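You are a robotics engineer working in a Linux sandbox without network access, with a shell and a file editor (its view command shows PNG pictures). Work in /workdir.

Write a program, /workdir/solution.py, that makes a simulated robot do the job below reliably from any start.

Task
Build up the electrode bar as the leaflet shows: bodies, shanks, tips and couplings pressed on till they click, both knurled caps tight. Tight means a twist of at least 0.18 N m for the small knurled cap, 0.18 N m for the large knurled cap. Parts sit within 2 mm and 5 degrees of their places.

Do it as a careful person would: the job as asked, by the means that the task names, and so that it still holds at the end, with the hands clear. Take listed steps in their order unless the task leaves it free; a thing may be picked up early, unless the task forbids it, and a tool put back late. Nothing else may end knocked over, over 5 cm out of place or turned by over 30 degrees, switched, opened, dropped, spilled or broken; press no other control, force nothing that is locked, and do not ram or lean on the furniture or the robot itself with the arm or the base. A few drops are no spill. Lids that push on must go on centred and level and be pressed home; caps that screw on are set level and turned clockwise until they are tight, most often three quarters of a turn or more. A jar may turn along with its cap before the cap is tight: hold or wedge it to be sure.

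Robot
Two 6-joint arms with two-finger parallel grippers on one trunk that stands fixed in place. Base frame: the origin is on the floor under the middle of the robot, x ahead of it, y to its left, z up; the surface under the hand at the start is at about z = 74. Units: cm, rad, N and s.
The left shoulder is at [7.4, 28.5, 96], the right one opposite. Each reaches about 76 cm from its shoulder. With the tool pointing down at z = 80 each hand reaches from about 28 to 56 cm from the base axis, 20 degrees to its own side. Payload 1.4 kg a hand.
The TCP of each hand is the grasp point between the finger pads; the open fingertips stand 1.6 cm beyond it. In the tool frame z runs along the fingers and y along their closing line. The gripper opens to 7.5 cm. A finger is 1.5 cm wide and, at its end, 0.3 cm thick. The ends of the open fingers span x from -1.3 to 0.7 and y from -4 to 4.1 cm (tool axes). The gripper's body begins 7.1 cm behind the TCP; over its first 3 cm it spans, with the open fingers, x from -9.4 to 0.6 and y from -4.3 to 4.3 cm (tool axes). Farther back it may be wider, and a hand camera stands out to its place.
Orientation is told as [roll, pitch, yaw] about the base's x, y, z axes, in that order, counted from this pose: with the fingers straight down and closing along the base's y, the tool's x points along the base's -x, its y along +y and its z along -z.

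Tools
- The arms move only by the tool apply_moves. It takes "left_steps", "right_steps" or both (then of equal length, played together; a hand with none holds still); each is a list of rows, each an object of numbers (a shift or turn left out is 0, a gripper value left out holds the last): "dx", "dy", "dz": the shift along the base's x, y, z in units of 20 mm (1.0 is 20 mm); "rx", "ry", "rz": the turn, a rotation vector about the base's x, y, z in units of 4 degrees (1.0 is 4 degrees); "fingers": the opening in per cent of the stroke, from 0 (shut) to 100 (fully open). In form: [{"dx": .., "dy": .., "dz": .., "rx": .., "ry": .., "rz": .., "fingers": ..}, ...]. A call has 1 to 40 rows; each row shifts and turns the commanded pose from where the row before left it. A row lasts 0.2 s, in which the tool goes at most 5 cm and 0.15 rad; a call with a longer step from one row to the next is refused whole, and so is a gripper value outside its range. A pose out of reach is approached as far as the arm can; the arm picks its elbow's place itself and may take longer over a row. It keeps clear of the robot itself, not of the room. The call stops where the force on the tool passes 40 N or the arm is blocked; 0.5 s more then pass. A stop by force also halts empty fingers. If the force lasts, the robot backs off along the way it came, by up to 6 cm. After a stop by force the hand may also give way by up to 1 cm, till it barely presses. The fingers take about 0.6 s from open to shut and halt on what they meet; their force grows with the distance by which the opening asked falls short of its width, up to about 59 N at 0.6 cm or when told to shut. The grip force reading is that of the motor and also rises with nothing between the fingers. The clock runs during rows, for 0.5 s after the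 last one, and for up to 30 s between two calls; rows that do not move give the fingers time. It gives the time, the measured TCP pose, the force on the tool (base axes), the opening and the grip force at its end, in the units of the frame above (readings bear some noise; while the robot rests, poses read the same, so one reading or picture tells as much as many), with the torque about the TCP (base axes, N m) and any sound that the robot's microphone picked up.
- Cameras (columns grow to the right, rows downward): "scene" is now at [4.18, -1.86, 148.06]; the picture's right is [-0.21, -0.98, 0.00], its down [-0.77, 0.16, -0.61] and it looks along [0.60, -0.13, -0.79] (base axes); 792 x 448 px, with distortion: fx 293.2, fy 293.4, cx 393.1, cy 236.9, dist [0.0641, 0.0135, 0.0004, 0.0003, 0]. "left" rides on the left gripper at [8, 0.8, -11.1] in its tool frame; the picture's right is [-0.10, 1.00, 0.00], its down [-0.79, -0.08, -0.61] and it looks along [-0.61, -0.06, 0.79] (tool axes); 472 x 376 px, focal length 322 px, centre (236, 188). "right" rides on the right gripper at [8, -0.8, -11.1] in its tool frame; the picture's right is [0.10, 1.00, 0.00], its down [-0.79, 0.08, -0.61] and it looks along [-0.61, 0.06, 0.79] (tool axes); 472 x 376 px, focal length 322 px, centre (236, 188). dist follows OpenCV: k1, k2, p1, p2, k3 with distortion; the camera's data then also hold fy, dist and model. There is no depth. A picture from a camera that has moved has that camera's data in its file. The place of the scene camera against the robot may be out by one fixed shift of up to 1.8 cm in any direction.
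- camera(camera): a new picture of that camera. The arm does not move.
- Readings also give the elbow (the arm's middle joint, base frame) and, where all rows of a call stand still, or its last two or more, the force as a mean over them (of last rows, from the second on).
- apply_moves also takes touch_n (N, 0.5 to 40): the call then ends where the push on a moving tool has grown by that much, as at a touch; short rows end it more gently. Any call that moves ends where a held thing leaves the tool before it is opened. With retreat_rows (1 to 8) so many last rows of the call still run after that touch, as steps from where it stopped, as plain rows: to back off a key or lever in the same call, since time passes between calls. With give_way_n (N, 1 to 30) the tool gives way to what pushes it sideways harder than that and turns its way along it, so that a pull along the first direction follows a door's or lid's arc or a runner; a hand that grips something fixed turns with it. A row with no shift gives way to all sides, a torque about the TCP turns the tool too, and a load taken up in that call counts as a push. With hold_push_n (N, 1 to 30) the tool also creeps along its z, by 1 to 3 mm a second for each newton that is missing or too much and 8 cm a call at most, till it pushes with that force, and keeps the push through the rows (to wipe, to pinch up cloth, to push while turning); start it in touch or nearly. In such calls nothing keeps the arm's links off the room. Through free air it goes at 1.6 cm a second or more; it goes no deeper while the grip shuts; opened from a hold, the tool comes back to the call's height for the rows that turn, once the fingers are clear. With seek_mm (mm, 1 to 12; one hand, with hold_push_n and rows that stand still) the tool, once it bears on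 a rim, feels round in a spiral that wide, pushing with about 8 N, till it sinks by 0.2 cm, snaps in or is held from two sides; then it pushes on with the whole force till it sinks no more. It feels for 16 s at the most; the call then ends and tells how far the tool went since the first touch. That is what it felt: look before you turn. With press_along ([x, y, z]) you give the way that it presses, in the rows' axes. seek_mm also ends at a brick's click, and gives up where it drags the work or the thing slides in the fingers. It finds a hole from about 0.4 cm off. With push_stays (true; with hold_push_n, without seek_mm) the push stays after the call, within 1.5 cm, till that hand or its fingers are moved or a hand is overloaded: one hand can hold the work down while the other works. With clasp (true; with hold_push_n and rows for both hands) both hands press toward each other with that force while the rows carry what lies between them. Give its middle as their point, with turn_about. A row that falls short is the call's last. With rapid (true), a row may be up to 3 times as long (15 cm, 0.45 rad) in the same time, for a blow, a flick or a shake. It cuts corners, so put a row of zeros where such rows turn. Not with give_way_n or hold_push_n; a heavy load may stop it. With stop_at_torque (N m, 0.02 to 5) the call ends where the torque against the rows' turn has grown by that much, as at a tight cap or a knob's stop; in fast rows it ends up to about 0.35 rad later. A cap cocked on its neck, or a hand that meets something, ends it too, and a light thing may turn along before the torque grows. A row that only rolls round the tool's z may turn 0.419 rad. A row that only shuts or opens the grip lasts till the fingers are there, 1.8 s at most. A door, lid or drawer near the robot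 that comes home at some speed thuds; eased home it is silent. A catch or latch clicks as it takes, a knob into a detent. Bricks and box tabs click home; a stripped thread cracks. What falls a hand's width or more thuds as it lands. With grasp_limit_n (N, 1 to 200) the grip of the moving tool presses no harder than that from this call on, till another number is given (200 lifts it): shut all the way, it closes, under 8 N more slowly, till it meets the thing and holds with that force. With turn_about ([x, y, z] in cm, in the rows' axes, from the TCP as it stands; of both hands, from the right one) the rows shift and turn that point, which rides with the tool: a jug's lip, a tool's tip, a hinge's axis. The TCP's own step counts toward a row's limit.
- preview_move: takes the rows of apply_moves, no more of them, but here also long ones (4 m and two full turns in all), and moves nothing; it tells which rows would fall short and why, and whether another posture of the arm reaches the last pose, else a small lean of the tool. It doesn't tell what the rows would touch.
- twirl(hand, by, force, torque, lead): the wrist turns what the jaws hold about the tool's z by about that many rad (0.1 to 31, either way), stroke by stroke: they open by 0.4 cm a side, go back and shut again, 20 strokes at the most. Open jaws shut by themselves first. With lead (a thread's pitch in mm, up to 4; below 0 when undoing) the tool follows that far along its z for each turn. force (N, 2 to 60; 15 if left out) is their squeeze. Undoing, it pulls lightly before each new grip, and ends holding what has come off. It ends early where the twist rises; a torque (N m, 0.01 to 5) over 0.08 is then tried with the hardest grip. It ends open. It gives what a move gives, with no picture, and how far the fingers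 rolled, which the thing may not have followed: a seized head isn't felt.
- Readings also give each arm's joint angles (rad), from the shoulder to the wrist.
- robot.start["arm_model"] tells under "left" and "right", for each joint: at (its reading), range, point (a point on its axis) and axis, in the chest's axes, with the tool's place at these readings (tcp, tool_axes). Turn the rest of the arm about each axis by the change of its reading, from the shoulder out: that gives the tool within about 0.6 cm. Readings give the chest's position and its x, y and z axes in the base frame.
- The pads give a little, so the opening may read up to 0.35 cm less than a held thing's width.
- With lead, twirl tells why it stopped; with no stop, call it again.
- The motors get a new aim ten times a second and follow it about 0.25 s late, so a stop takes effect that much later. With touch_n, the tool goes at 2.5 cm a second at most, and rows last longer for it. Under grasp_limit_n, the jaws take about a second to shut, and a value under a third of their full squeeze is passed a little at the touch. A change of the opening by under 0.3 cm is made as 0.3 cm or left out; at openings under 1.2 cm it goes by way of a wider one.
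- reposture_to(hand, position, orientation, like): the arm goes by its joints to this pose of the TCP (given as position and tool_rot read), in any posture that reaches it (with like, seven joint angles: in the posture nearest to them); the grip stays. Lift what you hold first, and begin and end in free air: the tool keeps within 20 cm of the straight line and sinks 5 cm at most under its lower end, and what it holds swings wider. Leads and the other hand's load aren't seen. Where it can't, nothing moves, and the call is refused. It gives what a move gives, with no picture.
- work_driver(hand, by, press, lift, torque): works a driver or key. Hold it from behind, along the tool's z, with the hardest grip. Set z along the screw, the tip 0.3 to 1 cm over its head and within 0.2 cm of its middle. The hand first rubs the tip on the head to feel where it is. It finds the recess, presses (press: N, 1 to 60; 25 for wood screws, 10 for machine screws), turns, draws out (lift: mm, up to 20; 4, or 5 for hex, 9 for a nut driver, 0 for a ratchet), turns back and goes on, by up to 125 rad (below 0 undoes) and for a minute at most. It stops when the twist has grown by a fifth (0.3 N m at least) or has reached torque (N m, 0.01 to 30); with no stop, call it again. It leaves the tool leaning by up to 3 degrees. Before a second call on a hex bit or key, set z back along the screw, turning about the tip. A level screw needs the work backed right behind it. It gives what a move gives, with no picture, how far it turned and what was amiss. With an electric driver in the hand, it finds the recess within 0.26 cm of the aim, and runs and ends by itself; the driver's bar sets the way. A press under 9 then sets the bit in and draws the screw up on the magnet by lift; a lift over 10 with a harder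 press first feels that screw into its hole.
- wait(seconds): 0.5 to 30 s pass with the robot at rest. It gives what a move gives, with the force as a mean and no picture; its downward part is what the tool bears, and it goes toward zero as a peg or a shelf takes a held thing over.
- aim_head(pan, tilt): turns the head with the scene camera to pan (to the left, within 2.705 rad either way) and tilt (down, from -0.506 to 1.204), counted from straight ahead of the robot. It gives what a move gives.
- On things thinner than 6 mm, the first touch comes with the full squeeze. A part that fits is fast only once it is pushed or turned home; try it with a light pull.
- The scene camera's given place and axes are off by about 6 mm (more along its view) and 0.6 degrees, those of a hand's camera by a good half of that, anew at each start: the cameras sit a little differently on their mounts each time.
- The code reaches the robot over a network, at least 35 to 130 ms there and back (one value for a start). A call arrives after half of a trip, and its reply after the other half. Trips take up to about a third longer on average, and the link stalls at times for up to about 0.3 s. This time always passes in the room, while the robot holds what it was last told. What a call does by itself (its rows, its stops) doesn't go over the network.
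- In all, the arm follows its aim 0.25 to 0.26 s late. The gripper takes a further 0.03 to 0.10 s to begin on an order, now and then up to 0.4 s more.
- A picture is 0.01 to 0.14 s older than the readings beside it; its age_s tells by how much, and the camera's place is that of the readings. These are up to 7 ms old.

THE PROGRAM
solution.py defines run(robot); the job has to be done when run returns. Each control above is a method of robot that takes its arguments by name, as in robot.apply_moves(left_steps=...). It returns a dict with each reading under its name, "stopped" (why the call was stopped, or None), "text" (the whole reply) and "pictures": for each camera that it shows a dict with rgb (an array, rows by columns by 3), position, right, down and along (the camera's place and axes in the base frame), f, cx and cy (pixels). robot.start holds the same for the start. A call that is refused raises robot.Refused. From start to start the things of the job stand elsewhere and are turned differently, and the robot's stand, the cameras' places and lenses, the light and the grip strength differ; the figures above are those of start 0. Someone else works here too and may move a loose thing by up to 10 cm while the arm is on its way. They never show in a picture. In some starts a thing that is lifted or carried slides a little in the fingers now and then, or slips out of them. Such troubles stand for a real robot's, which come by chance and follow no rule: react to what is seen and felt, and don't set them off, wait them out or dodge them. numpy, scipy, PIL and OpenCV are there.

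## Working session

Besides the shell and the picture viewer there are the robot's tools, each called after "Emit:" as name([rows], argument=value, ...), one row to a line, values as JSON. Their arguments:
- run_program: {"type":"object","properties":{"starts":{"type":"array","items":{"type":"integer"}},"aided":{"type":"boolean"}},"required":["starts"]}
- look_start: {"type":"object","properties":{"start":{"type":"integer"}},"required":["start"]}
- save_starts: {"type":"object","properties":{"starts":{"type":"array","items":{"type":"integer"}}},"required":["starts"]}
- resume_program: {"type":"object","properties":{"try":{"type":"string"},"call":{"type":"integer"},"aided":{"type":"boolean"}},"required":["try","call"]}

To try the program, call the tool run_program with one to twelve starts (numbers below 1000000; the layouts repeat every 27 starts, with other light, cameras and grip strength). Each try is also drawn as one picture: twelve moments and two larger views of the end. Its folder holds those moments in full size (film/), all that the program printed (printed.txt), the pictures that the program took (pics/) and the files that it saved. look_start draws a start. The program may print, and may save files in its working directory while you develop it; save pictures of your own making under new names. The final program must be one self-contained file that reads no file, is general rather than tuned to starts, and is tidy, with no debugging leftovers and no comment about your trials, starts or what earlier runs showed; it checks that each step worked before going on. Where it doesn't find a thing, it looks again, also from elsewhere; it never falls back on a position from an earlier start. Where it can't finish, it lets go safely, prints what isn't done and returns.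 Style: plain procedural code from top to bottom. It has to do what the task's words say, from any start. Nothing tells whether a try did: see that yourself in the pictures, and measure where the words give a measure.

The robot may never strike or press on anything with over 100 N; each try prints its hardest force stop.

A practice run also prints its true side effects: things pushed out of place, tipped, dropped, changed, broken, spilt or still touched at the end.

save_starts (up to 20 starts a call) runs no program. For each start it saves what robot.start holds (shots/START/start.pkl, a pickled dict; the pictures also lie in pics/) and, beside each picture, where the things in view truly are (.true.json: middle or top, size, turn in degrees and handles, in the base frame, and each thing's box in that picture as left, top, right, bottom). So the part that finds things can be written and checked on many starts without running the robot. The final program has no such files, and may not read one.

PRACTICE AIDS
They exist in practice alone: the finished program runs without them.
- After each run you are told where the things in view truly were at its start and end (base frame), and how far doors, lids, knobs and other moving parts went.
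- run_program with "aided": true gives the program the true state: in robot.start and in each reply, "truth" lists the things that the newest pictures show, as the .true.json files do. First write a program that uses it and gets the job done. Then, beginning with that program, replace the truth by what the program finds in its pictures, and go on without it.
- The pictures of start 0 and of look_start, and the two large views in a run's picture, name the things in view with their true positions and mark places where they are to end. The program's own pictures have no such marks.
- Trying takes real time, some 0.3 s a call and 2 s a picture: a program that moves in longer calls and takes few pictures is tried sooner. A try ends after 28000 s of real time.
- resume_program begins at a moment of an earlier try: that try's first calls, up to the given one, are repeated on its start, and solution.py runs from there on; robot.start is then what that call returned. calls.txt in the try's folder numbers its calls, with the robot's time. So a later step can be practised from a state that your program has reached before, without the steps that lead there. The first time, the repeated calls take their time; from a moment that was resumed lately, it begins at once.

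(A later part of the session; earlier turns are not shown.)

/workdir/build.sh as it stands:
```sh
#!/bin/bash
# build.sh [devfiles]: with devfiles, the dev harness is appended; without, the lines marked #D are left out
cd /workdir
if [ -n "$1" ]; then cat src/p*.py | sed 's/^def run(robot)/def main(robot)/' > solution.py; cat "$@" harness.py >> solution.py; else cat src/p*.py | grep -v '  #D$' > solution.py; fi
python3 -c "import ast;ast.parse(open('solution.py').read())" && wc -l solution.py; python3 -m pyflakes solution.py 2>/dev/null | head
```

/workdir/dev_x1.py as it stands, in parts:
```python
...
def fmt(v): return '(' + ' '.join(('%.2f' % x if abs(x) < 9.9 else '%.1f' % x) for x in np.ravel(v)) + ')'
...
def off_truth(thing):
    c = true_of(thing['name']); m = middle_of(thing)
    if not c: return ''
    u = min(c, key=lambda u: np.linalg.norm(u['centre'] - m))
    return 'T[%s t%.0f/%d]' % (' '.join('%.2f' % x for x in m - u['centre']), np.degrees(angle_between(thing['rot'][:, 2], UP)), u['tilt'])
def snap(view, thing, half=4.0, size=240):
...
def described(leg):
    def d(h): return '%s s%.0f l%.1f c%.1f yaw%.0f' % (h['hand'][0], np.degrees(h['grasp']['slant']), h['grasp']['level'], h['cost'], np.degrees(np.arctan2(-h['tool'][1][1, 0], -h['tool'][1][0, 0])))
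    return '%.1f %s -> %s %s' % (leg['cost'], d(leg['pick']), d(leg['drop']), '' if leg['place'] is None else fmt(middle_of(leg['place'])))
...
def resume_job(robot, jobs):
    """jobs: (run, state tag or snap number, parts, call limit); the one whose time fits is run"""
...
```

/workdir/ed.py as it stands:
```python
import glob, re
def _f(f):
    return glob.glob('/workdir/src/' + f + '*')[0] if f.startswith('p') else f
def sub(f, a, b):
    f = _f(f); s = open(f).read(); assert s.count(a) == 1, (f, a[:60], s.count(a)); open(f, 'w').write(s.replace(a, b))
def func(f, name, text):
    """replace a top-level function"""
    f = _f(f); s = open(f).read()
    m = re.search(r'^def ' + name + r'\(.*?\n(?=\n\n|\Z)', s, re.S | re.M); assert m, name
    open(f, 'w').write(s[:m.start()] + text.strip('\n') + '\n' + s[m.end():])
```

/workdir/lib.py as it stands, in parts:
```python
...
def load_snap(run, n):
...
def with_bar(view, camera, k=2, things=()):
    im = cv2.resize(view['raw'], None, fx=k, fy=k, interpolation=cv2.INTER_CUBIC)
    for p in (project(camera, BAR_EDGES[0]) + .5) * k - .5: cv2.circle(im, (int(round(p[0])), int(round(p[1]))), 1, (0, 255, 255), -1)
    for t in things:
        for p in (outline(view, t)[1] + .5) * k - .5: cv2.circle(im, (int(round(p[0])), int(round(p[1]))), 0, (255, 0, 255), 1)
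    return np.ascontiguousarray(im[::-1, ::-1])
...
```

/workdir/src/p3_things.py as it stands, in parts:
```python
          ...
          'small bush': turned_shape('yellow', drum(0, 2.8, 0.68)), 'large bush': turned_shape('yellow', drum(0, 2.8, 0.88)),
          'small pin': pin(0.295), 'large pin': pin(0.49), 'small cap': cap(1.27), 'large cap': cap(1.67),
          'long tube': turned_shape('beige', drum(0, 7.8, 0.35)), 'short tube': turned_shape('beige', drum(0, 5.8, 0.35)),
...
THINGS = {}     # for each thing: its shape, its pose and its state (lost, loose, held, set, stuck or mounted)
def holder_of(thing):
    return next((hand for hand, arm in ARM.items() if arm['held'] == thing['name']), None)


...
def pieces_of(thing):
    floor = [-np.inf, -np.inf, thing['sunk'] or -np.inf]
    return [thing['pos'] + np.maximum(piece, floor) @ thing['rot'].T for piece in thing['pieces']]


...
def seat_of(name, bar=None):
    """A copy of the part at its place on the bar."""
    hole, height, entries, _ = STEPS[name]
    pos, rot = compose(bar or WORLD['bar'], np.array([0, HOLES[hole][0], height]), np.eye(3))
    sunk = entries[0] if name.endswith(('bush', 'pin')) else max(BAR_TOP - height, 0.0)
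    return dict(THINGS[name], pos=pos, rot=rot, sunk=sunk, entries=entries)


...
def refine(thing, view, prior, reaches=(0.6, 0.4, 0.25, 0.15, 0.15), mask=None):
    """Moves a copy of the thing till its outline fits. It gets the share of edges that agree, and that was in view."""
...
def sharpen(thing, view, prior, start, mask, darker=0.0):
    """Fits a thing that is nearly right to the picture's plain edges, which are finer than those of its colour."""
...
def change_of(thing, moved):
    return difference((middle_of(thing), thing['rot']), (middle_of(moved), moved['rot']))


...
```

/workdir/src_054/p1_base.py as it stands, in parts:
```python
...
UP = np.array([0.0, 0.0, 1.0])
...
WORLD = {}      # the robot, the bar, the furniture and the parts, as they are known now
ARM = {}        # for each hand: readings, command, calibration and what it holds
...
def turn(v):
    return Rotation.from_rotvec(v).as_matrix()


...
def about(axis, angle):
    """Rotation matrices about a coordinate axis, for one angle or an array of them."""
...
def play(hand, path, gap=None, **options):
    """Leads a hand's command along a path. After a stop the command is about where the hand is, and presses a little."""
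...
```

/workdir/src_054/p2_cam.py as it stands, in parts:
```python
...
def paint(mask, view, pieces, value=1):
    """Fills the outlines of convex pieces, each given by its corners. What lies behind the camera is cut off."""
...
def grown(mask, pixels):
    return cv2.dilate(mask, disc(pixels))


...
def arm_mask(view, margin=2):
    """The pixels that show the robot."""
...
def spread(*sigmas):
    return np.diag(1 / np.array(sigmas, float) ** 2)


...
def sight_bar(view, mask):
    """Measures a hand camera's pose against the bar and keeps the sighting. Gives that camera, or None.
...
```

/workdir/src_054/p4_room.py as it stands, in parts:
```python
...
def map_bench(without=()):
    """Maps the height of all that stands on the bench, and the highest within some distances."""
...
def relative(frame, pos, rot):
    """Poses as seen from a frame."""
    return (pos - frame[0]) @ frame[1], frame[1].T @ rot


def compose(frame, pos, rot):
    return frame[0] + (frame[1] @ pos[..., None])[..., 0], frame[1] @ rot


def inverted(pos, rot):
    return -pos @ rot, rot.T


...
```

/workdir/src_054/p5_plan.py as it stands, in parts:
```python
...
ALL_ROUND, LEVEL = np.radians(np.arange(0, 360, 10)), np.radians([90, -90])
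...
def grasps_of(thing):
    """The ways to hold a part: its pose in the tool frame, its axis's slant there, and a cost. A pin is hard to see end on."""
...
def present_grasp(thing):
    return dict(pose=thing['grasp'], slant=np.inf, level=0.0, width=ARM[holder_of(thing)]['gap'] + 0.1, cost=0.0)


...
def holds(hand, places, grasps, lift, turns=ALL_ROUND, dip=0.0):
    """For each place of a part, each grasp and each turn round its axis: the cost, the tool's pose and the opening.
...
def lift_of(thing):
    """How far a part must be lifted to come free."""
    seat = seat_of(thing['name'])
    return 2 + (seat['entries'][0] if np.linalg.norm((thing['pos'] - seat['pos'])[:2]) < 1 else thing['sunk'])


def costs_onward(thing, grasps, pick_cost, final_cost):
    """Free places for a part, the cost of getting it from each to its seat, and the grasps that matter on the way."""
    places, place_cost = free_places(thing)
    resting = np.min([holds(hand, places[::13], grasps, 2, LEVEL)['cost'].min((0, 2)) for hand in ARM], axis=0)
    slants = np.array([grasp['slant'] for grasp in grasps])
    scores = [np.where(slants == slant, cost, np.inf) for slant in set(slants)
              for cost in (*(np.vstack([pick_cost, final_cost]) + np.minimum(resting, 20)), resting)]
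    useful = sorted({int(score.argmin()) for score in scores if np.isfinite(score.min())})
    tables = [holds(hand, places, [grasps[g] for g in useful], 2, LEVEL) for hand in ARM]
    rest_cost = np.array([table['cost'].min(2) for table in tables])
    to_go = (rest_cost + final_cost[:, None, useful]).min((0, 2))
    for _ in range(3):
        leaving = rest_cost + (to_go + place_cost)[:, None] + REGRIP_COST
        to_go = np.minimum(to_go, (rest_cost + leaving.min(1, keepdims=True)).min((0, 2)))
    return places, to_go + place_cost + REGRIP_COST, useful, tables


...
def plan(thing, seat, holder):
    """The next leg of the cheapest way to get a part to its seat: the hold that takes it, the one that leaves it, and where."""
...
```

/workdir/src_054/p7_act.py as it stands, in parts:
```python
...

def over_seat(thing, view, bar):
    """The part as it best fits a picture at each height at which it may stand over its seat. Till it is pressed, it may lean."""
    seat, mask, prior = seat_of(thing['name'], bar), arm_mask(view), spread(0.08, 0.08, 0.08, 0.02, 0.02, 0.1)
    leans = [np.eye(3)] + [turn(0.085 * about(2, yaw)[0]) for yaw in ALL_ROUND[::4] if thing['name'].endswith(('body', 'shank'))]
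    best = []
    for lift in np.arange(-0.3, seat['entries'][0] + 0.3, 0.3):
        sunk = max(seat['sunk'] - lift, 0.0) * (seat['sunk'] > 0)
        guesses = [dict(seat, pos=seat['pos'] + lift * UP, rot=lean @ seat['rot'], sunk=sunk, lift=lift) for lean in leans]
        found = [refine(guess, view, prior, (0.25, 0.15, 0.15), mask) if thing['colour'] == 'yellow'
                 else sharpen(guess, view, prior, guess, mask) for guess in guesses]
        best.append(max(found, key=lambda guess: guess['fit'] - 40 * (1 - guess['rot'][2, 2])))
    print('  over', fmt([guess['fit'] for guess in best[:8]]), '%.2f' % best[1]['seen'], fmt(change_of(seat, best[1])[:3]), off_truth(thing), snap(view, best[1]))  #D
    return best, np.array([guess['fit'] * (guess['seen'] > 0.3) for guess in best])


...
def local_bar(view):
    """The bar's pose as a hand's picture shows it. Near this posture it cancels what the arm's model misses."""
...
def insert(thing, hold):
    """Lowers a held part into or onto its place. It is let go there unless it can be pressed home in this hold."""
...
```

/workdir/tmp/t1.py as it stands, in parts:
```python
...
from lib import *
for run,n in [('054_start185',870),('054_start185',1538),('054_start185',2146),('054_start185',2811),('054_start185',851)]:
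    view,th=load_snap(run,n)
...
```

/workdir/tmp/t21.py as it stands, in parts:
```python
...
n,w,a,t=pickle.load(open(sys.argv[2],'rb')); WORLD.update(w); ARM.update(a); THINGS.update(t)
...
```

View /workdir/tmp/m.png

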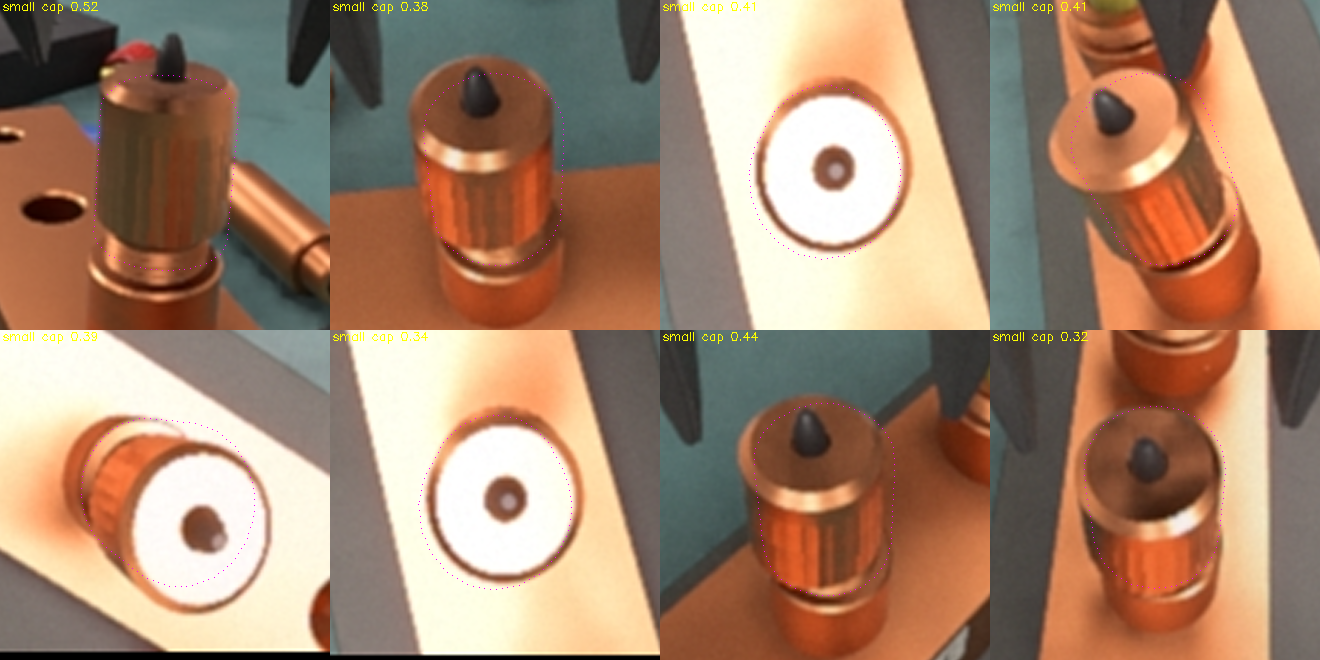

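```bash
cd /workdir && grep -n "def sight_bar" -A52 src/p2_cam.py && cat > tmp/t3.py <<'EOF'
import sys,time; sys.path.insert(0,'/workdir')
from lib import *
ims=[]
for n in (345,350,355,358,361,368,373,385):
    view,f=load_snap('054_start207',n)
    mask = arm_mask(view, 4)
    for thing in THINGS.values():
        if thing['state'] != 'lost' and thing['name'] != 'leaflet':
            mask |= grown(paint(np.zeros_like(mask), view, pieces_of(thing)), 4)
    camera = sight_bar(view, mask)
    if camera is None: print(n,None); continue
    pos, rot = compose((view['pos'], view['rot']), *inverted(camera['pos'], camera['rot']))
    print(n,view['name'],fmt((pos-WORLD['bar'][0])@rot),'doubt %.2f'%camera['doubt'],fmt(f['pos']-seat_of('small cap')['pos']))
    ims.append(with_bar(view,camera,1))
cv2.imwrite('tmp/m.png',np.vstack([np.hstack(ims[:3]),np.hstack(ims[3:6])])[...,::-1])
EOF
python3 tmp/t3.py
```

```text
398:def sight_bar(view, mask):
399-    """Measures a hand camera's pose against the bar and keeps the sighting. Gives that camera, or None.
400-
401-    The long edges fit anywhere along the bar, so the fit is begun at several places along it.
402-    """
403-    arm, starts, fits = ARM[view['name']], [camera_on_bar(view)], []
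404-    span, leeway, least = (1.0, 0.02, 0.55) if arm['calibrated'] else (2.5, 0.05, 0.78)
405-    if not arm['calibrated']:
406-        starts.append(aimed_at_bar(starts[0], mask))
407-        for start in starts:
408-            fit_bar(start, mask, (12, 10, 8, 6), spread(1.5, 1.5, 1.5, .1, .1, .1))
409-    for start, shift in product(starts, np.arange(-span, span + 0.1, 0.5)):
410-        camera = dict(start, pos=start['pos'] + [0, shift, 0])
411-        agreement, information = fit_bar(camera, mask, (8, 5, 3, 2, 2), spread(*[25 * leeway] * 3, *[leeway] * 3))
412-        fits.append((agreement - 0.04 * (arm['calibrated'] and shift != 0), information, camera))
413-    agreement, information, camera = max(fits, key=lambda fit: fit[0])
414-    WORLD['last fits'] = [(fit[0], fit[2]['pos'][1] - starts[0]['pos'][1]) for fit in fits]  #D
415-    if agreement < least:
416-        return None
417-    doubt = max(abs(fit[2]['pos'][1] - camera['pos'][1]) for fit in fits if fit[0] > agreement - 0.04)
418-    covariance = np.linalg.inv(information + spread(2, 2, 2, .2, .2, .2)) + np.diag([0, doubt ** 2, 0, 0, 0, 0])
419-    arm['sightings'].append((view['hands'][view['name']][0], camera['pos'], camera['rot'], covariance))
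420-    return dict(camera, doubt=doubt)
345 right (0.02 -0.21 0.23) doubt 0.19 (0.10 -0.17 0.22)
350 left (0.01 0.01 0.01) doubt 0.05 (0.05 0.03 0.04)
355 left (0.03 0.03 -0.10) doubt 0.00 (0.03 0.08 -0.11)
358 left (-0.03 -0.02 -0.07) doubt 0.23 (-0.06 -0.01 -0.06)
361 left (-0.07 0.09 0.01) doubt 0.00 (-0.09 0.04 0.02)
368 left (0.03 0.03 -0.09) doubt 0.14 (0.02 0.06 -0.11)
373 left (-0.04 0.03 0.19) doubt 0.04 (0.02 0.02 0.21)
385 left (0.07 -0.18 0.07) doubt 0.17 (0.12 -0.13 0.09)
```

View /workdir/tmp/m.png

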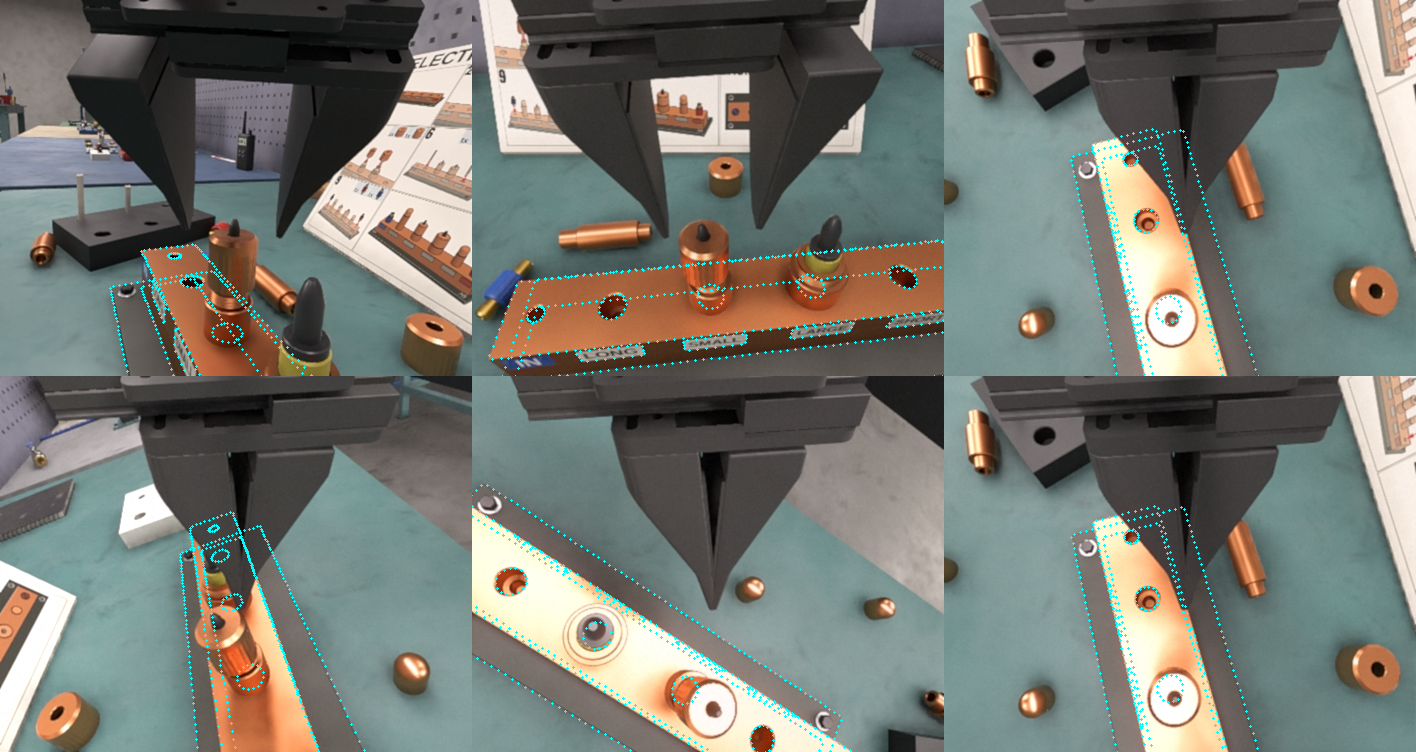

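```bash
cd /workdir && cat > tmp/t2.py <<'EOF'
import sys,time; sys.path.insert(0,'/workdir')
from lib import *
for run,n in [('054_start185',378)]:
    view,f=load_snap(run,n); thing=THINGS['large pin']; holder=holder_of(thing)
    thing['grasp']=relative(view['tools'][holder],f['pos'],f['rot']); seat=seat_of('large pin')
    map_bench([thing['name']])
    grasps = grasps_of(thing) + ([present_grasp(thing)] if holder else [])
    picks = [holds(hand, [thing], grasps, lift_of(thing)) for hand in ARM]
    rise,dip=0.4,0
    finals = [holds(hand, [dict(seat, pos=seat['pos'] + rise * UP)], grasps, seat['entries'][0] + 1.5, dip=dip) for hand in ARM]
    pick_cost, final_cost = (np.array([table['cost'][0].min(1) for table in tables]) for tables in (picks, finals))
    pick_cost[:] = np.inf; pick_cost[list(ARM).index(holder), -1] = 0
    for g,gr in enumerate(grasps):
        if np.isfinite(final_cost[:,g]).any(): print(g,np.degrees(gr['slant']).round(),round(gr['level'],2),round(gr['cost'],1),final_cost[:,g].round(1))
    places, onward, useful, tables = costs_onward(thing, grasps, pick_cost, final_cost)
    print(useful,len(grasps)); print('onward finite',np.isfinite(onward).sum(),onward.min())
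    rc=np.array([t['cost'].min(2) for t in tables])
    for k,g in enumerate(useful): print(g,np.degrees(grasps[g]['slant']).round(),round(grasps[g]['level'],2),np.isfinite(rc[:,:,k]).sum(1),rc[:,:,k].min(1).round(1),(rc[:,:,k]+onward).min(1).round(1))
EOF
python3 tmp/t2.py
```

```text
0 0.0 3.97 2.3 [2.3 inf]
1 0.0 3.72 1.6 [1.6 inf]
2 0.0 3.47 1.0 [ 1. inf]
3 0.0 2.97 0.0 [ 0. inf]
4 10.0 3.97 2.3 [2.3 inf]
5 10.0 3.72 1.6 [1.7 inf]
6 10.0 3.47 1.0 [1.1 inf]
7 10.0 2.97 0.0 [ 0. inf]
8 20.0 3.97 2.1 [2.2 2.7]
9 20.0 3.72 1.5 [1.6 2. ]
10 20.0 3.47 0.9 [1.  1.3]
11 20.0 3.22 0.3 [0.4 0.7]
12 30.0 3.97 2.0 [2.3 2.3]
13 30.0 3.72 1.4 [1.6 1.6]
14 30.0 3.47 0.8 [1. 1.]
15 30.0 3.22 0.1 [0.4 0.4]
16 40.0 3.97 1.8 [2.2 2.2]
17 40.0 3.72 1.1 [1.6 1.6]
18 40.0 3.47 0.5 [1. 1.]
19 40.0 3.22 0.0 [0.5 0.5]
20 48.0 3.22 3.2 [3.9 3.9]
21 48.0 2.97 2.6 [3.2 3.2]
22 48.0 2.72 1.9 [2.6 2.6]
23 48.0 3.97 3.0 [3.7 3.7]
24 48.0 3.72 2.4 [3. 3.]
25 48.0 3.47 1.7 [2.4 2.4]
26 48.0 2.97 0.4 [1.1 1.1]
27 48.0 3.97 2.3 [3. 3.]
28 48.0 3.72 1.7 [2.3 2.3]
29 48.0 3.47 1.0 [1.7 1.7]
30 48.0 3.22 0.4 [1. 1.]
31 55.0 3.47 3.6 [4.5 4.5]
32 55.0 3.22 3.0 [3.8 3.8]
33 55.0 2.97 2.3 [3.2 3.2]
34 55.0 3.97 2.6 [3.5 3.5]
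35 55.0 3.72 2.0 [2.8 2.8]
36 55.0 3.47 1.3 [2.2 2.2]
37 55.0 2.97 0.4 [1.2 1.2]
38 55.0 3.97 2.2 [3. 3.]
39 55.0 3.72 1.5 [2.4 2.4]
40 55.0 3.47 0.9 [1.7 1.7]
41 55.0 3.22 0.2 [1.1 1.1]
69 -12.0 3.97 2.3 [2.3 4.2]
70 -12.0 3.72 1.6 [1.7 3.5]
71 -12.0 3.47 1.0 [1.  2.9]
72 -12.0 2.97 0.0 [0.  1.9]
73 -25.0 3.97 3.6 [3.8 4. ]
74 -25.0 3.72 3.0 [3.2 3.3]
75 -25.0 3.47 2.4 [2.6 2.7]
76 -25.0 2.97 1.5 [1.7 1.8]
77 -40.0 3.97 3.5 [4. 4.]
78 -40.0 3.72 2.9 [3.3 3.3]
79 -40.0 3.47 2.2 [2.7 2.7]
80 -40.0 3.22 1.6 [2.1 2.1]
81 -48.0 3.22 3.7 [4.4 4.4]
82 -48.0 2.97 3.1 [3.7 3.7]
83 -48.0 2.72 2.9 [3.6 3.6]
84 -48.0 2.47 2.9 [3.5 3.5]
85 -48.0 3.72 2.9 [3.5 3.5]
86 -48.0 3.47 2.2 [2.9 2.9]
87 -48.0 3.22 1.6 [2.2 2.2]
88 -48.0 2.72 0.8 [1.4 1.4]
89 -48.0 3.97 2.8 [3.5 3.5]
90 -48.0 3.72 2.2 [2.8 2.8]
91 -48.0 3.47 1.5 [2.2 2.2]
92 -48.0 2.97 0.2 [0.9 0.9]
93 -55.0 3.22 3.5 [4.3 4.3]
94 -55.0 2.97 2.9 [3.8 3.8]
95 -55.0 3.97 3.1 [4. 4.]
96 -55.0 3.72 2.5 [3.3 3.3]
97 -55.0 3.47 1.8 [2.7 2.7]
98 -55.0 3.22 1.2 [2. 2.]
99 -55.0 3.97 2.7 [3.5 3.5]
100 -55.0 3.72 2.0 [2.9 2.9]
101 -55.0 3.47 1.4 [2.2 2.2]
[3, 7, 11, 15, 19, 30, 41, 45, 57, 66, 72, 76, 80, 92, 99, 102] 103
onward finite 584 2.4507587576117524
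3 0.0 2.97 [293 155] [0. 0.] [2.5 2.5]
7 10.0 2.97 [315 187] [0. 0.] [2.5 2.5]
11 20.0 3.22 [349 238] [0.4 0.4] [2.9 2.8]
15 30.0 3.22 [395 322] [0.4 0.4] [2.9 2.8]
19 40.0 3.22 [388 368] [0.5 0.5] [3. 3.]
30 48.0 3.22 [300 320] [1. 1.] [3.5 3.5]
41 55.0 3.22 [215 225] [1.1 1.1] [3.6 3.6]
45 68.0 2.97 [83 47] [2.5 2.5] [inf inf]
57 90.0 2.97 [173  95] [1.9 1.9] [inf inf]
66 112.0 3.97 [260 148] [3.9 3.9] [inf inf]
72 -12.0 2.97 [238 127] [0. 0.] [2.5 2.5]
76 -25.0 2.97 [195 105] [1.7 1.7] [4.2 4.2]
80 -40.0 3.22 [132  66] [2.1 2.1] [4.6 4.6]
92 -48.0 2.97 [105  56] [0.9 0.9] [3.4 3.4]
99 -55.0 3.97 [100  46] [3.9 3.9] [6.4 6.4]
102 inf 0.0 [237 130] [1. 1.] [inf inf]
```

```bash
cd /workdir && cat > tmp/e2.py <<'EOF'
import sys; sys.path.insert(0,'/workdir')
from ed import *
sub('p5','''    resting = np.min([holds(hand, places[::13], grasps, 2, LEVEL)['cost'].min((0, 2)) for hand in ARM], axis=0)
    slants = np.array([grasp['slant'] for grasp in grasps])
    scores = [np.where(slants == slant, cost, np.inf) for slant in set(slants)
''','''    sampled = np.min([holds(hand, places[::13], grasps, 2, LEVEL)['cost'].min(2) for hand in ARM], axis=0)
    lying = [place['rot'][2, 2] < 0.5 for place in places[::13]]
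    slants = np.array([grasp['slant'] for grasp in grasps])
    scores = [np.where(slants == slant, cost, np.inf) for slant in set(slants) for resting in (sampled.min(0), sampled[lying].min(0))
''')
func('p7','over_seat','''def play_of(thing):
    """The shifts and tilts that a part in its place may have till it is fast."""
    ways = about(2, ALL_ROUND[::4])[:, 0]
    loose = [np.r_[0.24 * way, 0, 0, 0] for way in ways if 'cap' in thing['name']]
    return [np.zeros(6)] + loose + [np.r_[0, 0, 0, 0.085 * way] for way in ways if thing['name'].endswith(('body', 'shank'))]


def over_seat(thing, view, bar):
    """The part as it best fits a picture at each height at which it may stand over its seat."""
    seat, mask, prior = seat_of(thing['name'], bar), arm_mask(view), spread(0.08, 0.08, 0.08, 0.02, 0.02, 0.1)
    best = []
    for lift in np.arange(-0.3, seat['entries'][0] + 0.3, 0.3):
        sunk = max(seat['sunk'] - lift, 0.0) * (seat['sunk'] > 0)
        guesses = [dict(seat, pos=seat['pos'] + lift * UP + play[:3], rot=turn(play[3:]) @ seat['rot'], sunk=sunk, lift=lift,
                        astray=play.any()) for play in play_of(thing)]
        found = [refine(guess, view, prior, (0.25, 0.15, 0.15), mask) if thing['colour'] == 'yellow'
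                 else sharpen(guess, view, prior, guess, mask) for guess in guesses]
        best.append(max(found, key=lambda guess: guess['fit'] - 0.14 * guess['astray']))
    print('  over', fmt([guess['fit'] for guess in best[:8]]), '%.2f' % best[1]['seen'], fmt(change_of(seat, best[1])[:3]), off_truth(thing), snap(view, best[1]))  #D
    return best, np.array([guess['fit'] * (guess['seen'] > 0.3) for guess in best])
''')
EOF
python3 tmp/e2.py && ./build.sh dev_x1.py && cat > tmp/t2.py <<'EOF'
import sys,time,re,glob,io,contextlib; sys.path.insert(0,'/workdir')
from lib import *
import lib
for run,n in [('054_start185',303),('054_start185',378),('054_start212',321)]:
    view,f=load_snap(run,n); thing=THINGS['large pin']; holder=holder_of(thing)
    thing['grasp']=relative(view['tools'][holder],f['pos'],f['rot']); seat=seat_of('large pin')
    t=time.time(); print(described(plan(thing,seat,holder)),'%.1fs'%(time.time()-t))
view,f=load_snap('054_start185',292); thing=THINGS['large pin']; thing.update(f)
t=time.time(); print(described(plan(thing,seat,None)),'%.1fs'%(time.time()-t))
EOF
python3 tmp/t2.py; grep -n "def snap" -A8 dev_x1.py lib.py | head -30; sed -n 1,25p lib.py
```

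```text
2573 solution.py
14.5 r sinf l0.0 c0.6 yaw107 -> r sinf l0.0 c1.0 yaw90 (39.0 -9.00 74.8) 2.2s
14.4 r sinf l0.0 c0.0 yaw-8 -> r sinf l0.0 c1.0 yaw90 (39.0 -9.00 74.8) 2.4s
14.3 r sinf l0.0 c0.0 yaw28 -> r sinf l0.0 c1.0 yaw90 (39.0 -9.00 74.8) 2.5s
  bred rate_grips left cost 1.5 reach 1.16 room 0.40 depth 0.53 width 1.7 (-78.6 13.8 25.5) (2.42 -0.06 0.53)
  bred rate_grips right cost 0.7 reach 2.16 room 0.35 depth 0.51 width 1.7 (104.1 35.0 -14.7) (2.80 -0.18 0.51)
17.4 r snan l2.8 c0.7 yaw114 -> l s0 l4.0 c2.3 yaw-140  5.8s
dev_x1.py:25:def snap(view, thing, half=4.0, size=240):
dev_x1.py-26-    import os
dev_x1.py-27-    os.makedirs('snap', exist_ok=True)
dev_x1.py-28-    m = middle_of(thing); c = project(view, m); r = max(half, .7 * thing['extent']) * view['f'] / np.linalg.norm(m - view['pos']); k = size / (2 * r)
dev_x1.py-29-    M = np.array([[-k, 0, size / 2 + k * c[0]], [0, -k, size / 2 + k * c[1]]])
dev_x1.py-30-    im = cv2.warpAffine(np.clip(view['image'], 0, 255).astype(np.uint8), M, (size, size), flags=cv2.INTER_CUBIC)
dev_x1.py-31-    for p in outline(view, thing)[1]: cv2.circle(im, tuple(int(round(x)) for x in M @ np.r_[p, 1]), 0, (255, 0, 255), 1)
dev_x1.py-32-    cv2.imwrite('snap/%04d.png' % WORLD['robot'].n, im[..., ::-1])
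dev_x1.py-33-    import pickle
# offline helpers: load the sources and replay logs
import glob, pickle, json, os, sys
import numpy as np, cv2
np.set_printoptions(precision=2, suppress=True, linewidth=200)
for _f in sorted(glob.glob('/workdir/src/p*.py')):
    exec(compile(open(_f).read(), _f, 'exec'))
def records(run):
    out = []
    with open(f'/workdir/runs/{run}/log.pkl', 'rb') as f:
        while True:
            try: out.append(pickle.load(f))
            except EOFError: return out
def reset(start):
    ARM.clear(); WORLD.clear(); WORLD['clicks'] = 0; WORLD['popped'] = False
    for hand in SIDE:
        ARM[hand] = dict(offset=np.zeros(6), base=(np.zeros(3), np.eye(3)), slack=np.zeros(6), mount=nominal_mount(hand), sightings=[], calibrated=False, held=None)
    note(start)
    for hand in SIDE: ARM[hand]['command'] = forward(hand, ARM[hand]['q'])
def layout(n):
    things = {}
    for f in glob.glob(f'/workdir/shots/{n}/pics/*.true.json'):
        for t in json.load(open(f))['things']: things[(t['name'], tuple(t['centre']))] = t
    return list(things.values())
def montage(tiles, cols, path):
    H = max(t.shape[0] for t in tiles); W = max(t.shape[1] for t in tiles)
```

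```bash
cd /workdir && cat > tmp/t4.py <<'EOF'
import sys,time,re,glob,io,contextlib; sys.path.insert(0,'/workdir')
from lib import *
import lib
lib.snap=lambda *a,**k:''
out=[]
for d in sorted(glob.glob('runs/054_start*')+glob.glob('runs/053_start*')+glob.glob('runs/047_start59')):
    run=d.split('/')[1]; sec=None
    for l in open(d+'/out.txt'):
        if l.startswith('=='): sec=l
        m=re.match(r'  over \((.*?)\).*T\[(.*?) t(\d+)/(\d+)\] #(\d+)',l)
        if m and sec and 'cap' in sec:
            view,f=load_snap(run,int(m[5]))
            with contextlib.redirect_stdout(io.StringIO()):
                bar=local_bar(view); best,fit=over_seat(THINGS[f['name']],view,bar)
            lifts=np.array([g['lift'] for g in best]); old=np.array([float(x) for x in m[1].split()])
            true_lift=-float(m[2].split()[2])
            out.append((run,m[5],true_lift,old[:5].max(),old[:3].max()-old[4:].max(),fit[:5].max(),fit[:3].max(),fit[lifts<0.4].max()-fit[lifts>0.8].max()))
a=np.array([o[2:] for o in out]); ok=a[:,0]<0.7
print(len(out)); print(np.percentile(a[ok],[0,5,25,50,75,100],axis=0))
for o in out:
    if o[2]>0.7 or o[5]<0.7 or o[7]<0.08: print(o[:2],np.round(o[2:],2))
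EOF
time timeout 560 python3 tmp/t4.py
```

```text
108
[[ 0.01  0.4  -0.06  0.64  0.64 -0.16]
 [ 0.01  0.46  0.21  0.79  0.74 -0.01]
 [ 0.02  0.8   0.34  0.87  0.85  0.28]
 [ 0.02  0.89  0.43  0.91  0.9   0.36]
 [ 0.03  0.93  0.51  0.94  0.94  0.43]
 [ 0.31  0.99  0.69  1.    0.98  0.6 ]]
('053_start103', '508') [ 0.01  0.7   0.27  0.87  0.7  -0.12]
('053_start116', '525') [0.02 0.66 0.25 0.64 0.64 0.16]
('054_start205', '356') [ 0.02  0.65  0.22  0.84  0.66 -0.14]
('054_start207', '350') [0.31 0.48 0.25 0.88 0.81 0.06]
('054_start207', '351') [0.31 0.46 0.26 0.9  0.86 0.08]
('054_start207', '355') [0.31 0.56 0.35 0.94 0.94 0.02]
('054_start207', '361') [ 0.31  0.45 -0.06  0.95  0.76 -0.15]
('054_start207', '362') [ 0.31  0.44 -0.06  0.95  0.76 -0.16]
('054_start207', '368') [ 0.31  0.76  0.5   1.    0.98 -0.01]
('054_start207', '369') [ 0.31  0.76  0.43  0.99  0.98 -0.01]
('054_start207', '378') [ 0.31  0.57  0.24  0.78  0.73 -0.01]
('054_start207', '381') [ 0.31  0.82  0.53  0.94  0.94 -0.  ]
real	0m53.647s
user	0m52.589s
sys	0m1.028s
```

```bash
cd /workdir && cat > tmp/e3.py <<'EOF'
import sys; sys.path.insert(0,'/workdir')
from ed import *
sub('p7','''        best.append(max(found, key=lambda guess: guess['fit'] - 0.14 * guess['astray']))
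''','''        best.append(max((dict(guess, fit=guess['fit'] - 0.12 * guess['astray']) for guess in found), key=lambda guess: guess['fit']))
''')
sub('p7','''        best.append(max((dict(guess, fit=guess['fit'] - 0.12 * guess['astray']) for guess in found), key=lambda guess: guess['fit']))
''','''        found = [dict(guess, fit=guess['fit'] - 0.12 * guess['astray']) for guess in found]
        best.append(max(found, key=lambda guess: guess['fit']))
''')
EOF
python3 tmp/e3.py && ./build.sh dev_x1.py && time timeout 560 python3 tmp/t4.py; awk 'length>130 && !/#D/' src/*.py
```

```text
2574 solution.py
108
[[ 0.01  0.4  -0.06  0.61  0.56 -0.16]
 [ 0.01  0.46  0.21  0.7   0.65 -0.01]
 [ 0.02  0.8   0.34  0.82  0.82  0.29]
 [ 0.02  0.89  0.43  0.88  0.88  0.37]
 [ 0.03  0.93  0.51  0.93  0.93  0.43]
 [ 0.31  0.99  0.69  0.98  0.98  0.6 ]]
('053_start103', '508') [ 0.01  0.7   0.27  0.75  0.7  -0.  ]
('053_start116', '525') [0.02 0.66 0.25 0.64 0.64 0.16]
('054_start205', '356') [ 0.02  0.65  0.22  0.72  0.66 -0.02]
('054_start207', '350') [0.31 0.48 0.25 0.76 0.69 0.06]
('054_start207', '351') [0.31 0.46 0.26 0.78 0.74 0.08]
('054_start207', '355') [0.31 0.56 0.35 0.82 0.82 0.02]
('054_start207', '358') [0.31 0.46 0.09 0.65 0.56 0.16]
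('054_start207', '361') [ 0.31  0.45 -0.06  0.83  0.64 -0.15]
('054_start207', '362') [ 0.31  0.44 -0.06  0.83  0.64 -0.16]
('054_start207', '365') [ 0.31  0.4  -0.02  0.61  0.61  0.19]
('054_start207', '368') [ 0.31  0.76  0.5   0.88  0.86 -0.01]
('054_start207', '369') [ 0.31  0.76  0.43  0.87  0.86 -0.01]
('054_start207', '373') [0.31 0.46 0.22 0.7  0.7  0.4 ]
('054_start207', '374') [0.31 0.46 0.22 0.7  0.7  0.42]
('054_start207', '378') [ 0.31  0.57  0.24  0.66  0.61 -0.01]
('054_start207', '381') [ 0.31  0.82  0.53  0.82  0.82 -0.  ]
    scores = [np.where(slants == slant, cost, np.inf) for slant in set(slants) for resting in (sampled.min(0), sampled[lying].min(0))
real	0m57.580s
user	0m56.977s
sys	0m0.655s
```

```bash
cd /workdir && cat > tmp/e4.py <<'EOF'
import sys; sys.path.insert(0,'/workdir')
from ed import *
sub('p5','''    scores = [np.where(slants == slant, cost, np.inf) for slant in set(slants) for resting in (sampled.min(0), sampled[lying].min(0))
''','''    scores = [np.where(slants == slant, cost, np.inf)
              for slant, resting in product(set(slants), (sampled.min(0), sampled[lying].min(0)))
''')
EOF
python3 tmp/e4.py && cat > dev_m.py <<'EOF'
def main(robot):
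    resume_job(robot, [('054_start185', 870, ['first tip'], 260)])
EOF
./build.sh dev_x1.py dev_m.py && grep -n "^870 \|^869 \|^871 " runs/054_start185/calls.txt | cut -c1-100; grep -n "def load_at" -A14 dev_x1.py
```

```text
2577 solution.py
869:869 1517.8 s apply_moves
870:870 1517.9 s camera
871:871 1519.5 s apply_moves
51:def load_at(robot, run, n):
52-    import pickle
53-    view, w, a, t, thing, truth = pickle.load(open(f'/workdir/runs/{run}/snap/{n:04d}.pkl', 'rb'))
54-    WORLD.update(w, robot=robot); ARM.update(upgraded(a)); THINGS.update(t); robot.n = n; open('base.txt', 'w').write(str(n))
55-    for name, x in THINGS.items(): x.update(SHAPES[name]); x.setdefault('misses', []); x.setdefault('presses', 0); x.setdefault('misfits', 0); x.setdefault('turned', 0.0); x.setdefault('examined', False); x.setdefault('closing', np.zeros(3))
56-    WORLD.setdefault('failed', []); WORLD.setdefault('sweeps', 0)
57-    note(robot.start); map_bench()
58-def final():
59-    if 'bar' not in WORLD: return
60-    view = photograph('scene'); save('end')
61-    print('== end t', WORLD['robot'].t, 'clicks', WORLD['clicks'])
62-    for name in STEPS: print('  end', name, off_truth(seat_of(name)))
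63-def upgraded(a):
64-    for arm in a.values():
65-        arm.setdefault('arrivals', 0)
```

Emit:
resume_program(try="054_start185", call=870, aided=true)

```text
start 185: the program ran to its end; ended at 1662 s after 76 calls; force stops 0; side effects: none; picture: runs/055_start185/film.png
truly, at the start (base frame, cm): long water tube middle [44.2, 37.0, 78.5], turned -89.0 degrees; short water tube middle [50.2, 37.1, 77.5], turned -89.0 degrees; small insulating bush middle [32.4, 30.4, 75.4], turned -87.0 degrees; large insulating bush middle [38.9, -11.6, 75.4], turned -53.0 degrees; large ceramic pin middle [47.8, -9.1, 74.9], turned 1.0 degrees; long copper shank middle [60.6, 19.5, 75.1], turned 63.0 degrees; domed welding tip middle [43.7, 46.7, 75.1], turned 149.0 degrees; short copper shank middle [63.4, 44.8, 75.1], turned -72.0 degrees; domed welding tip middle [37.9, 25.5, 75.1], turned 99.0 degrees; small electrode body middle [35.9, 3.5, 75.3], turned -71.0 degrees; small knurled cap middle [33.5, -12.6, 75.4], turned -168.0 degrees; large electrode body middle [54.0, -6.1, 75.9], turned -69.0 degrees; blue water coupling middle [46.2, 26.9, 75.0], turned -24.0 degrees; red water coupling middle [55.6, 17.2, 75.0], turned 149.0 degrees; black shank holder middle [50.2, 34.3, 75.4], turned -89.0 degrees; white stem holder middle [53.4, -16.2, 75.3], turned -83.0 degrees
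truly, at the end (base frame, cm): small ceramic pin middle [48.0, 12.2, 82.5], turned -89.0 degrees; large ceramic pin middle [48.0, 5.8, 82.5], turned -130.0 degrees; long copper shank middle [48.0, 18.2, 80.4], turned 116.0 degrees; short copper shank middle [48.0, -0.2, 79.4], turned -39.0 degrees; domed welding tip middle [48.0, 18.2, 84.3], turned -47.0 degrees; small electrode body middle [48.0, 12.2, 78.8], turned 91.0 degrees; small knurled cap middle [48.0, 12.2, 81.7], turned 177.0 degrees; large electrode body middle [48.0, 5.8, 78.8], turned -127.0 degrees; large knurled cap middle [48.0, 5.8, 81.7], turned 27.0 degrees; blue water coupling middle [46.2, 26.9, 75.0], turned -24.0 degrees; red water coupling middle [55.6, 17.2, 75.0], turned 149.0 degrees; black shank holder middle [50.2, 34.3, 75.4], turned -89.0 degrees; leaflet middle [77.8, 11.0, 87.3], turned -95.0 degrees; white stem holder middle [53.5, -16.4, 75.3], turned -82.0 degrees
```

```bash
cd /workdir; cut -c1-170 runs/055_start185/out.txt | head -70
```

```text
resuming 054_start185 870
== first tip t 0
  examine (35.2 21.8 75.2) fit 0.97 seen 1.00 lead 0.54 T[-0.03 0.23 0.06 t180/180] #873
  bred rate_grips left cost 0.0 reach 1.76 room 1.30 depth 0.67 width 2.0 (-2.68 1.49 -0.01) (1.14 -0.35 0.73)
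  bred rate_grips right cost 0.0 reach 1.84 room 1.30 depth 0.61 width 1.9 (82.4 40.1 0.01) (1.15 -0.11 0.61)
  plan 9.5 r s-125 l0.7 c1.1 yaw40 -> r s-125 l0.7 c0.7 yaw-90 (39.0 -9.00 75.0)
  take 1.00 0.96 (-0.20 -0.27 -0.02) T[-0.23 -0.03 0.04 t179/180] #879
  #883 shut 1.94 err (0.15 0.03 0.04) 0.4deg gap 1.89
  held 0.83 (0.04 -0.01 -0.03) 0.0deg T[-0.20 0.01 0.06 t179/179] #885 
  plan 8.5 r sinf l0.0 c0.9 yaw111 -> r sinf l0.0 c0.9 yaw-90 (39.0 -9.00 75.0)
  held 0.95 (-0.04 0.01 0.03) 0.5deg T[-0.15 0.05 0.18 t89/89] #890 
  #892 down err (0.20 0.15 0.10) 1.2deg gap 1.89
  examine (39.2 -8.83 75.0) fit 0.41 seen 0.87 lead 0.18 T[-0.91 0.27 -0.03 t90/92] #899
  examine (39.9 -9.11 75.0) fit 0.99 seen 1.00 lead 0.39 T[-0.16 -0.01 -0.03 t90/92] #902
  plan 2.3 l s-48 l1.5 c1.2 yaw-84 -> l s-48 l1.5 c1.2 yaw100 
  take 1.00 0.97 (-0.12 0.27 0.07) T[-0.28 0.26 0.04 t92/92] #907
  #912 shut 1.94 err (0.06 0.02 0.05) 0.3deg gap 1.89
  held 0.91 (0.12 0.01 -0.03) -1.1deg T[-0.26 0.25 0.04 t93/92] #914 
  plan 1.1 l sinf l0.0 c0.5 yaw-85 -> l sinf l0.0 c1.1 yaw100 
  seat (-0.03 -0.02 0.07) (0.01 -0.01)
  held 0.86 (-0.02 -0.01 0.03) -0.4deg T[0.05 0.28 0.18 t0/2] #918 
  peck 0.98 (-0.63 -0.13) from (-0.01 -0.03 1.63) to (-0.01 -0.10 0.79) F (0.80 -1.10 10.3)
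  held 0.93 (0.02 -0.01 -0.03) -1.4deg T[0.07 0.31 0.14 t1/1] #924 
   !! #926 t=1630.0 apply_moves {} ['heard: pop']
  peck 0.98 (-0.03 -0.02) from (-0.01 -0.03 1.50) to (-0.01 0.02 0.24) F (-0.50 -0.10 10.7)
  in (-0.01 0.02 0.24) F (-0.50 -0.10 10.7)
   !! #930 t=1637.5 apply_moves {} ['heard: snap']
  left T[0.01 0.20 -0.50 t0/2]
  over (0.51 0.54 0.76 0.90 0.37 0.46) 1.00 (-0.00 -0.02 0.01) T[0.01 0.20 -0.50 t0/2] #935
  #938 shut 1.94 err (0.02 -0.03 -0.00) 0.5deg gap 1.89
  lever 0.2 reach 43.2
  press 10 (1.10 -0.70 8.20) (-0.04 -0.01 -0.01) moved (-0.04 0.03 -0.14)
  press 15 (-0.70 0.60 13.2) (0.00 -0.03 -0.04) moved (-0.04 0.05 -0.28)
   !! #941 t=1654.8 apply_moves {} ['heard: snap']
  press 19 (0.60 0.60 15.7) (-0.02 -0.12 0.00) moved (-0.07 0.06 -0.72)
  press 23 (1.00 -1.00 20.1) (-0.04 -0.11 0.04) moved (-0.10 0.09 -0.76)
  left T[0.01 0.20 0.00 t0/0]
real 107 cpu 15 MB 226
```

```bash
cd /workdir && ./build.sh dev_x1.py
```

```text
2575 solution.py
```

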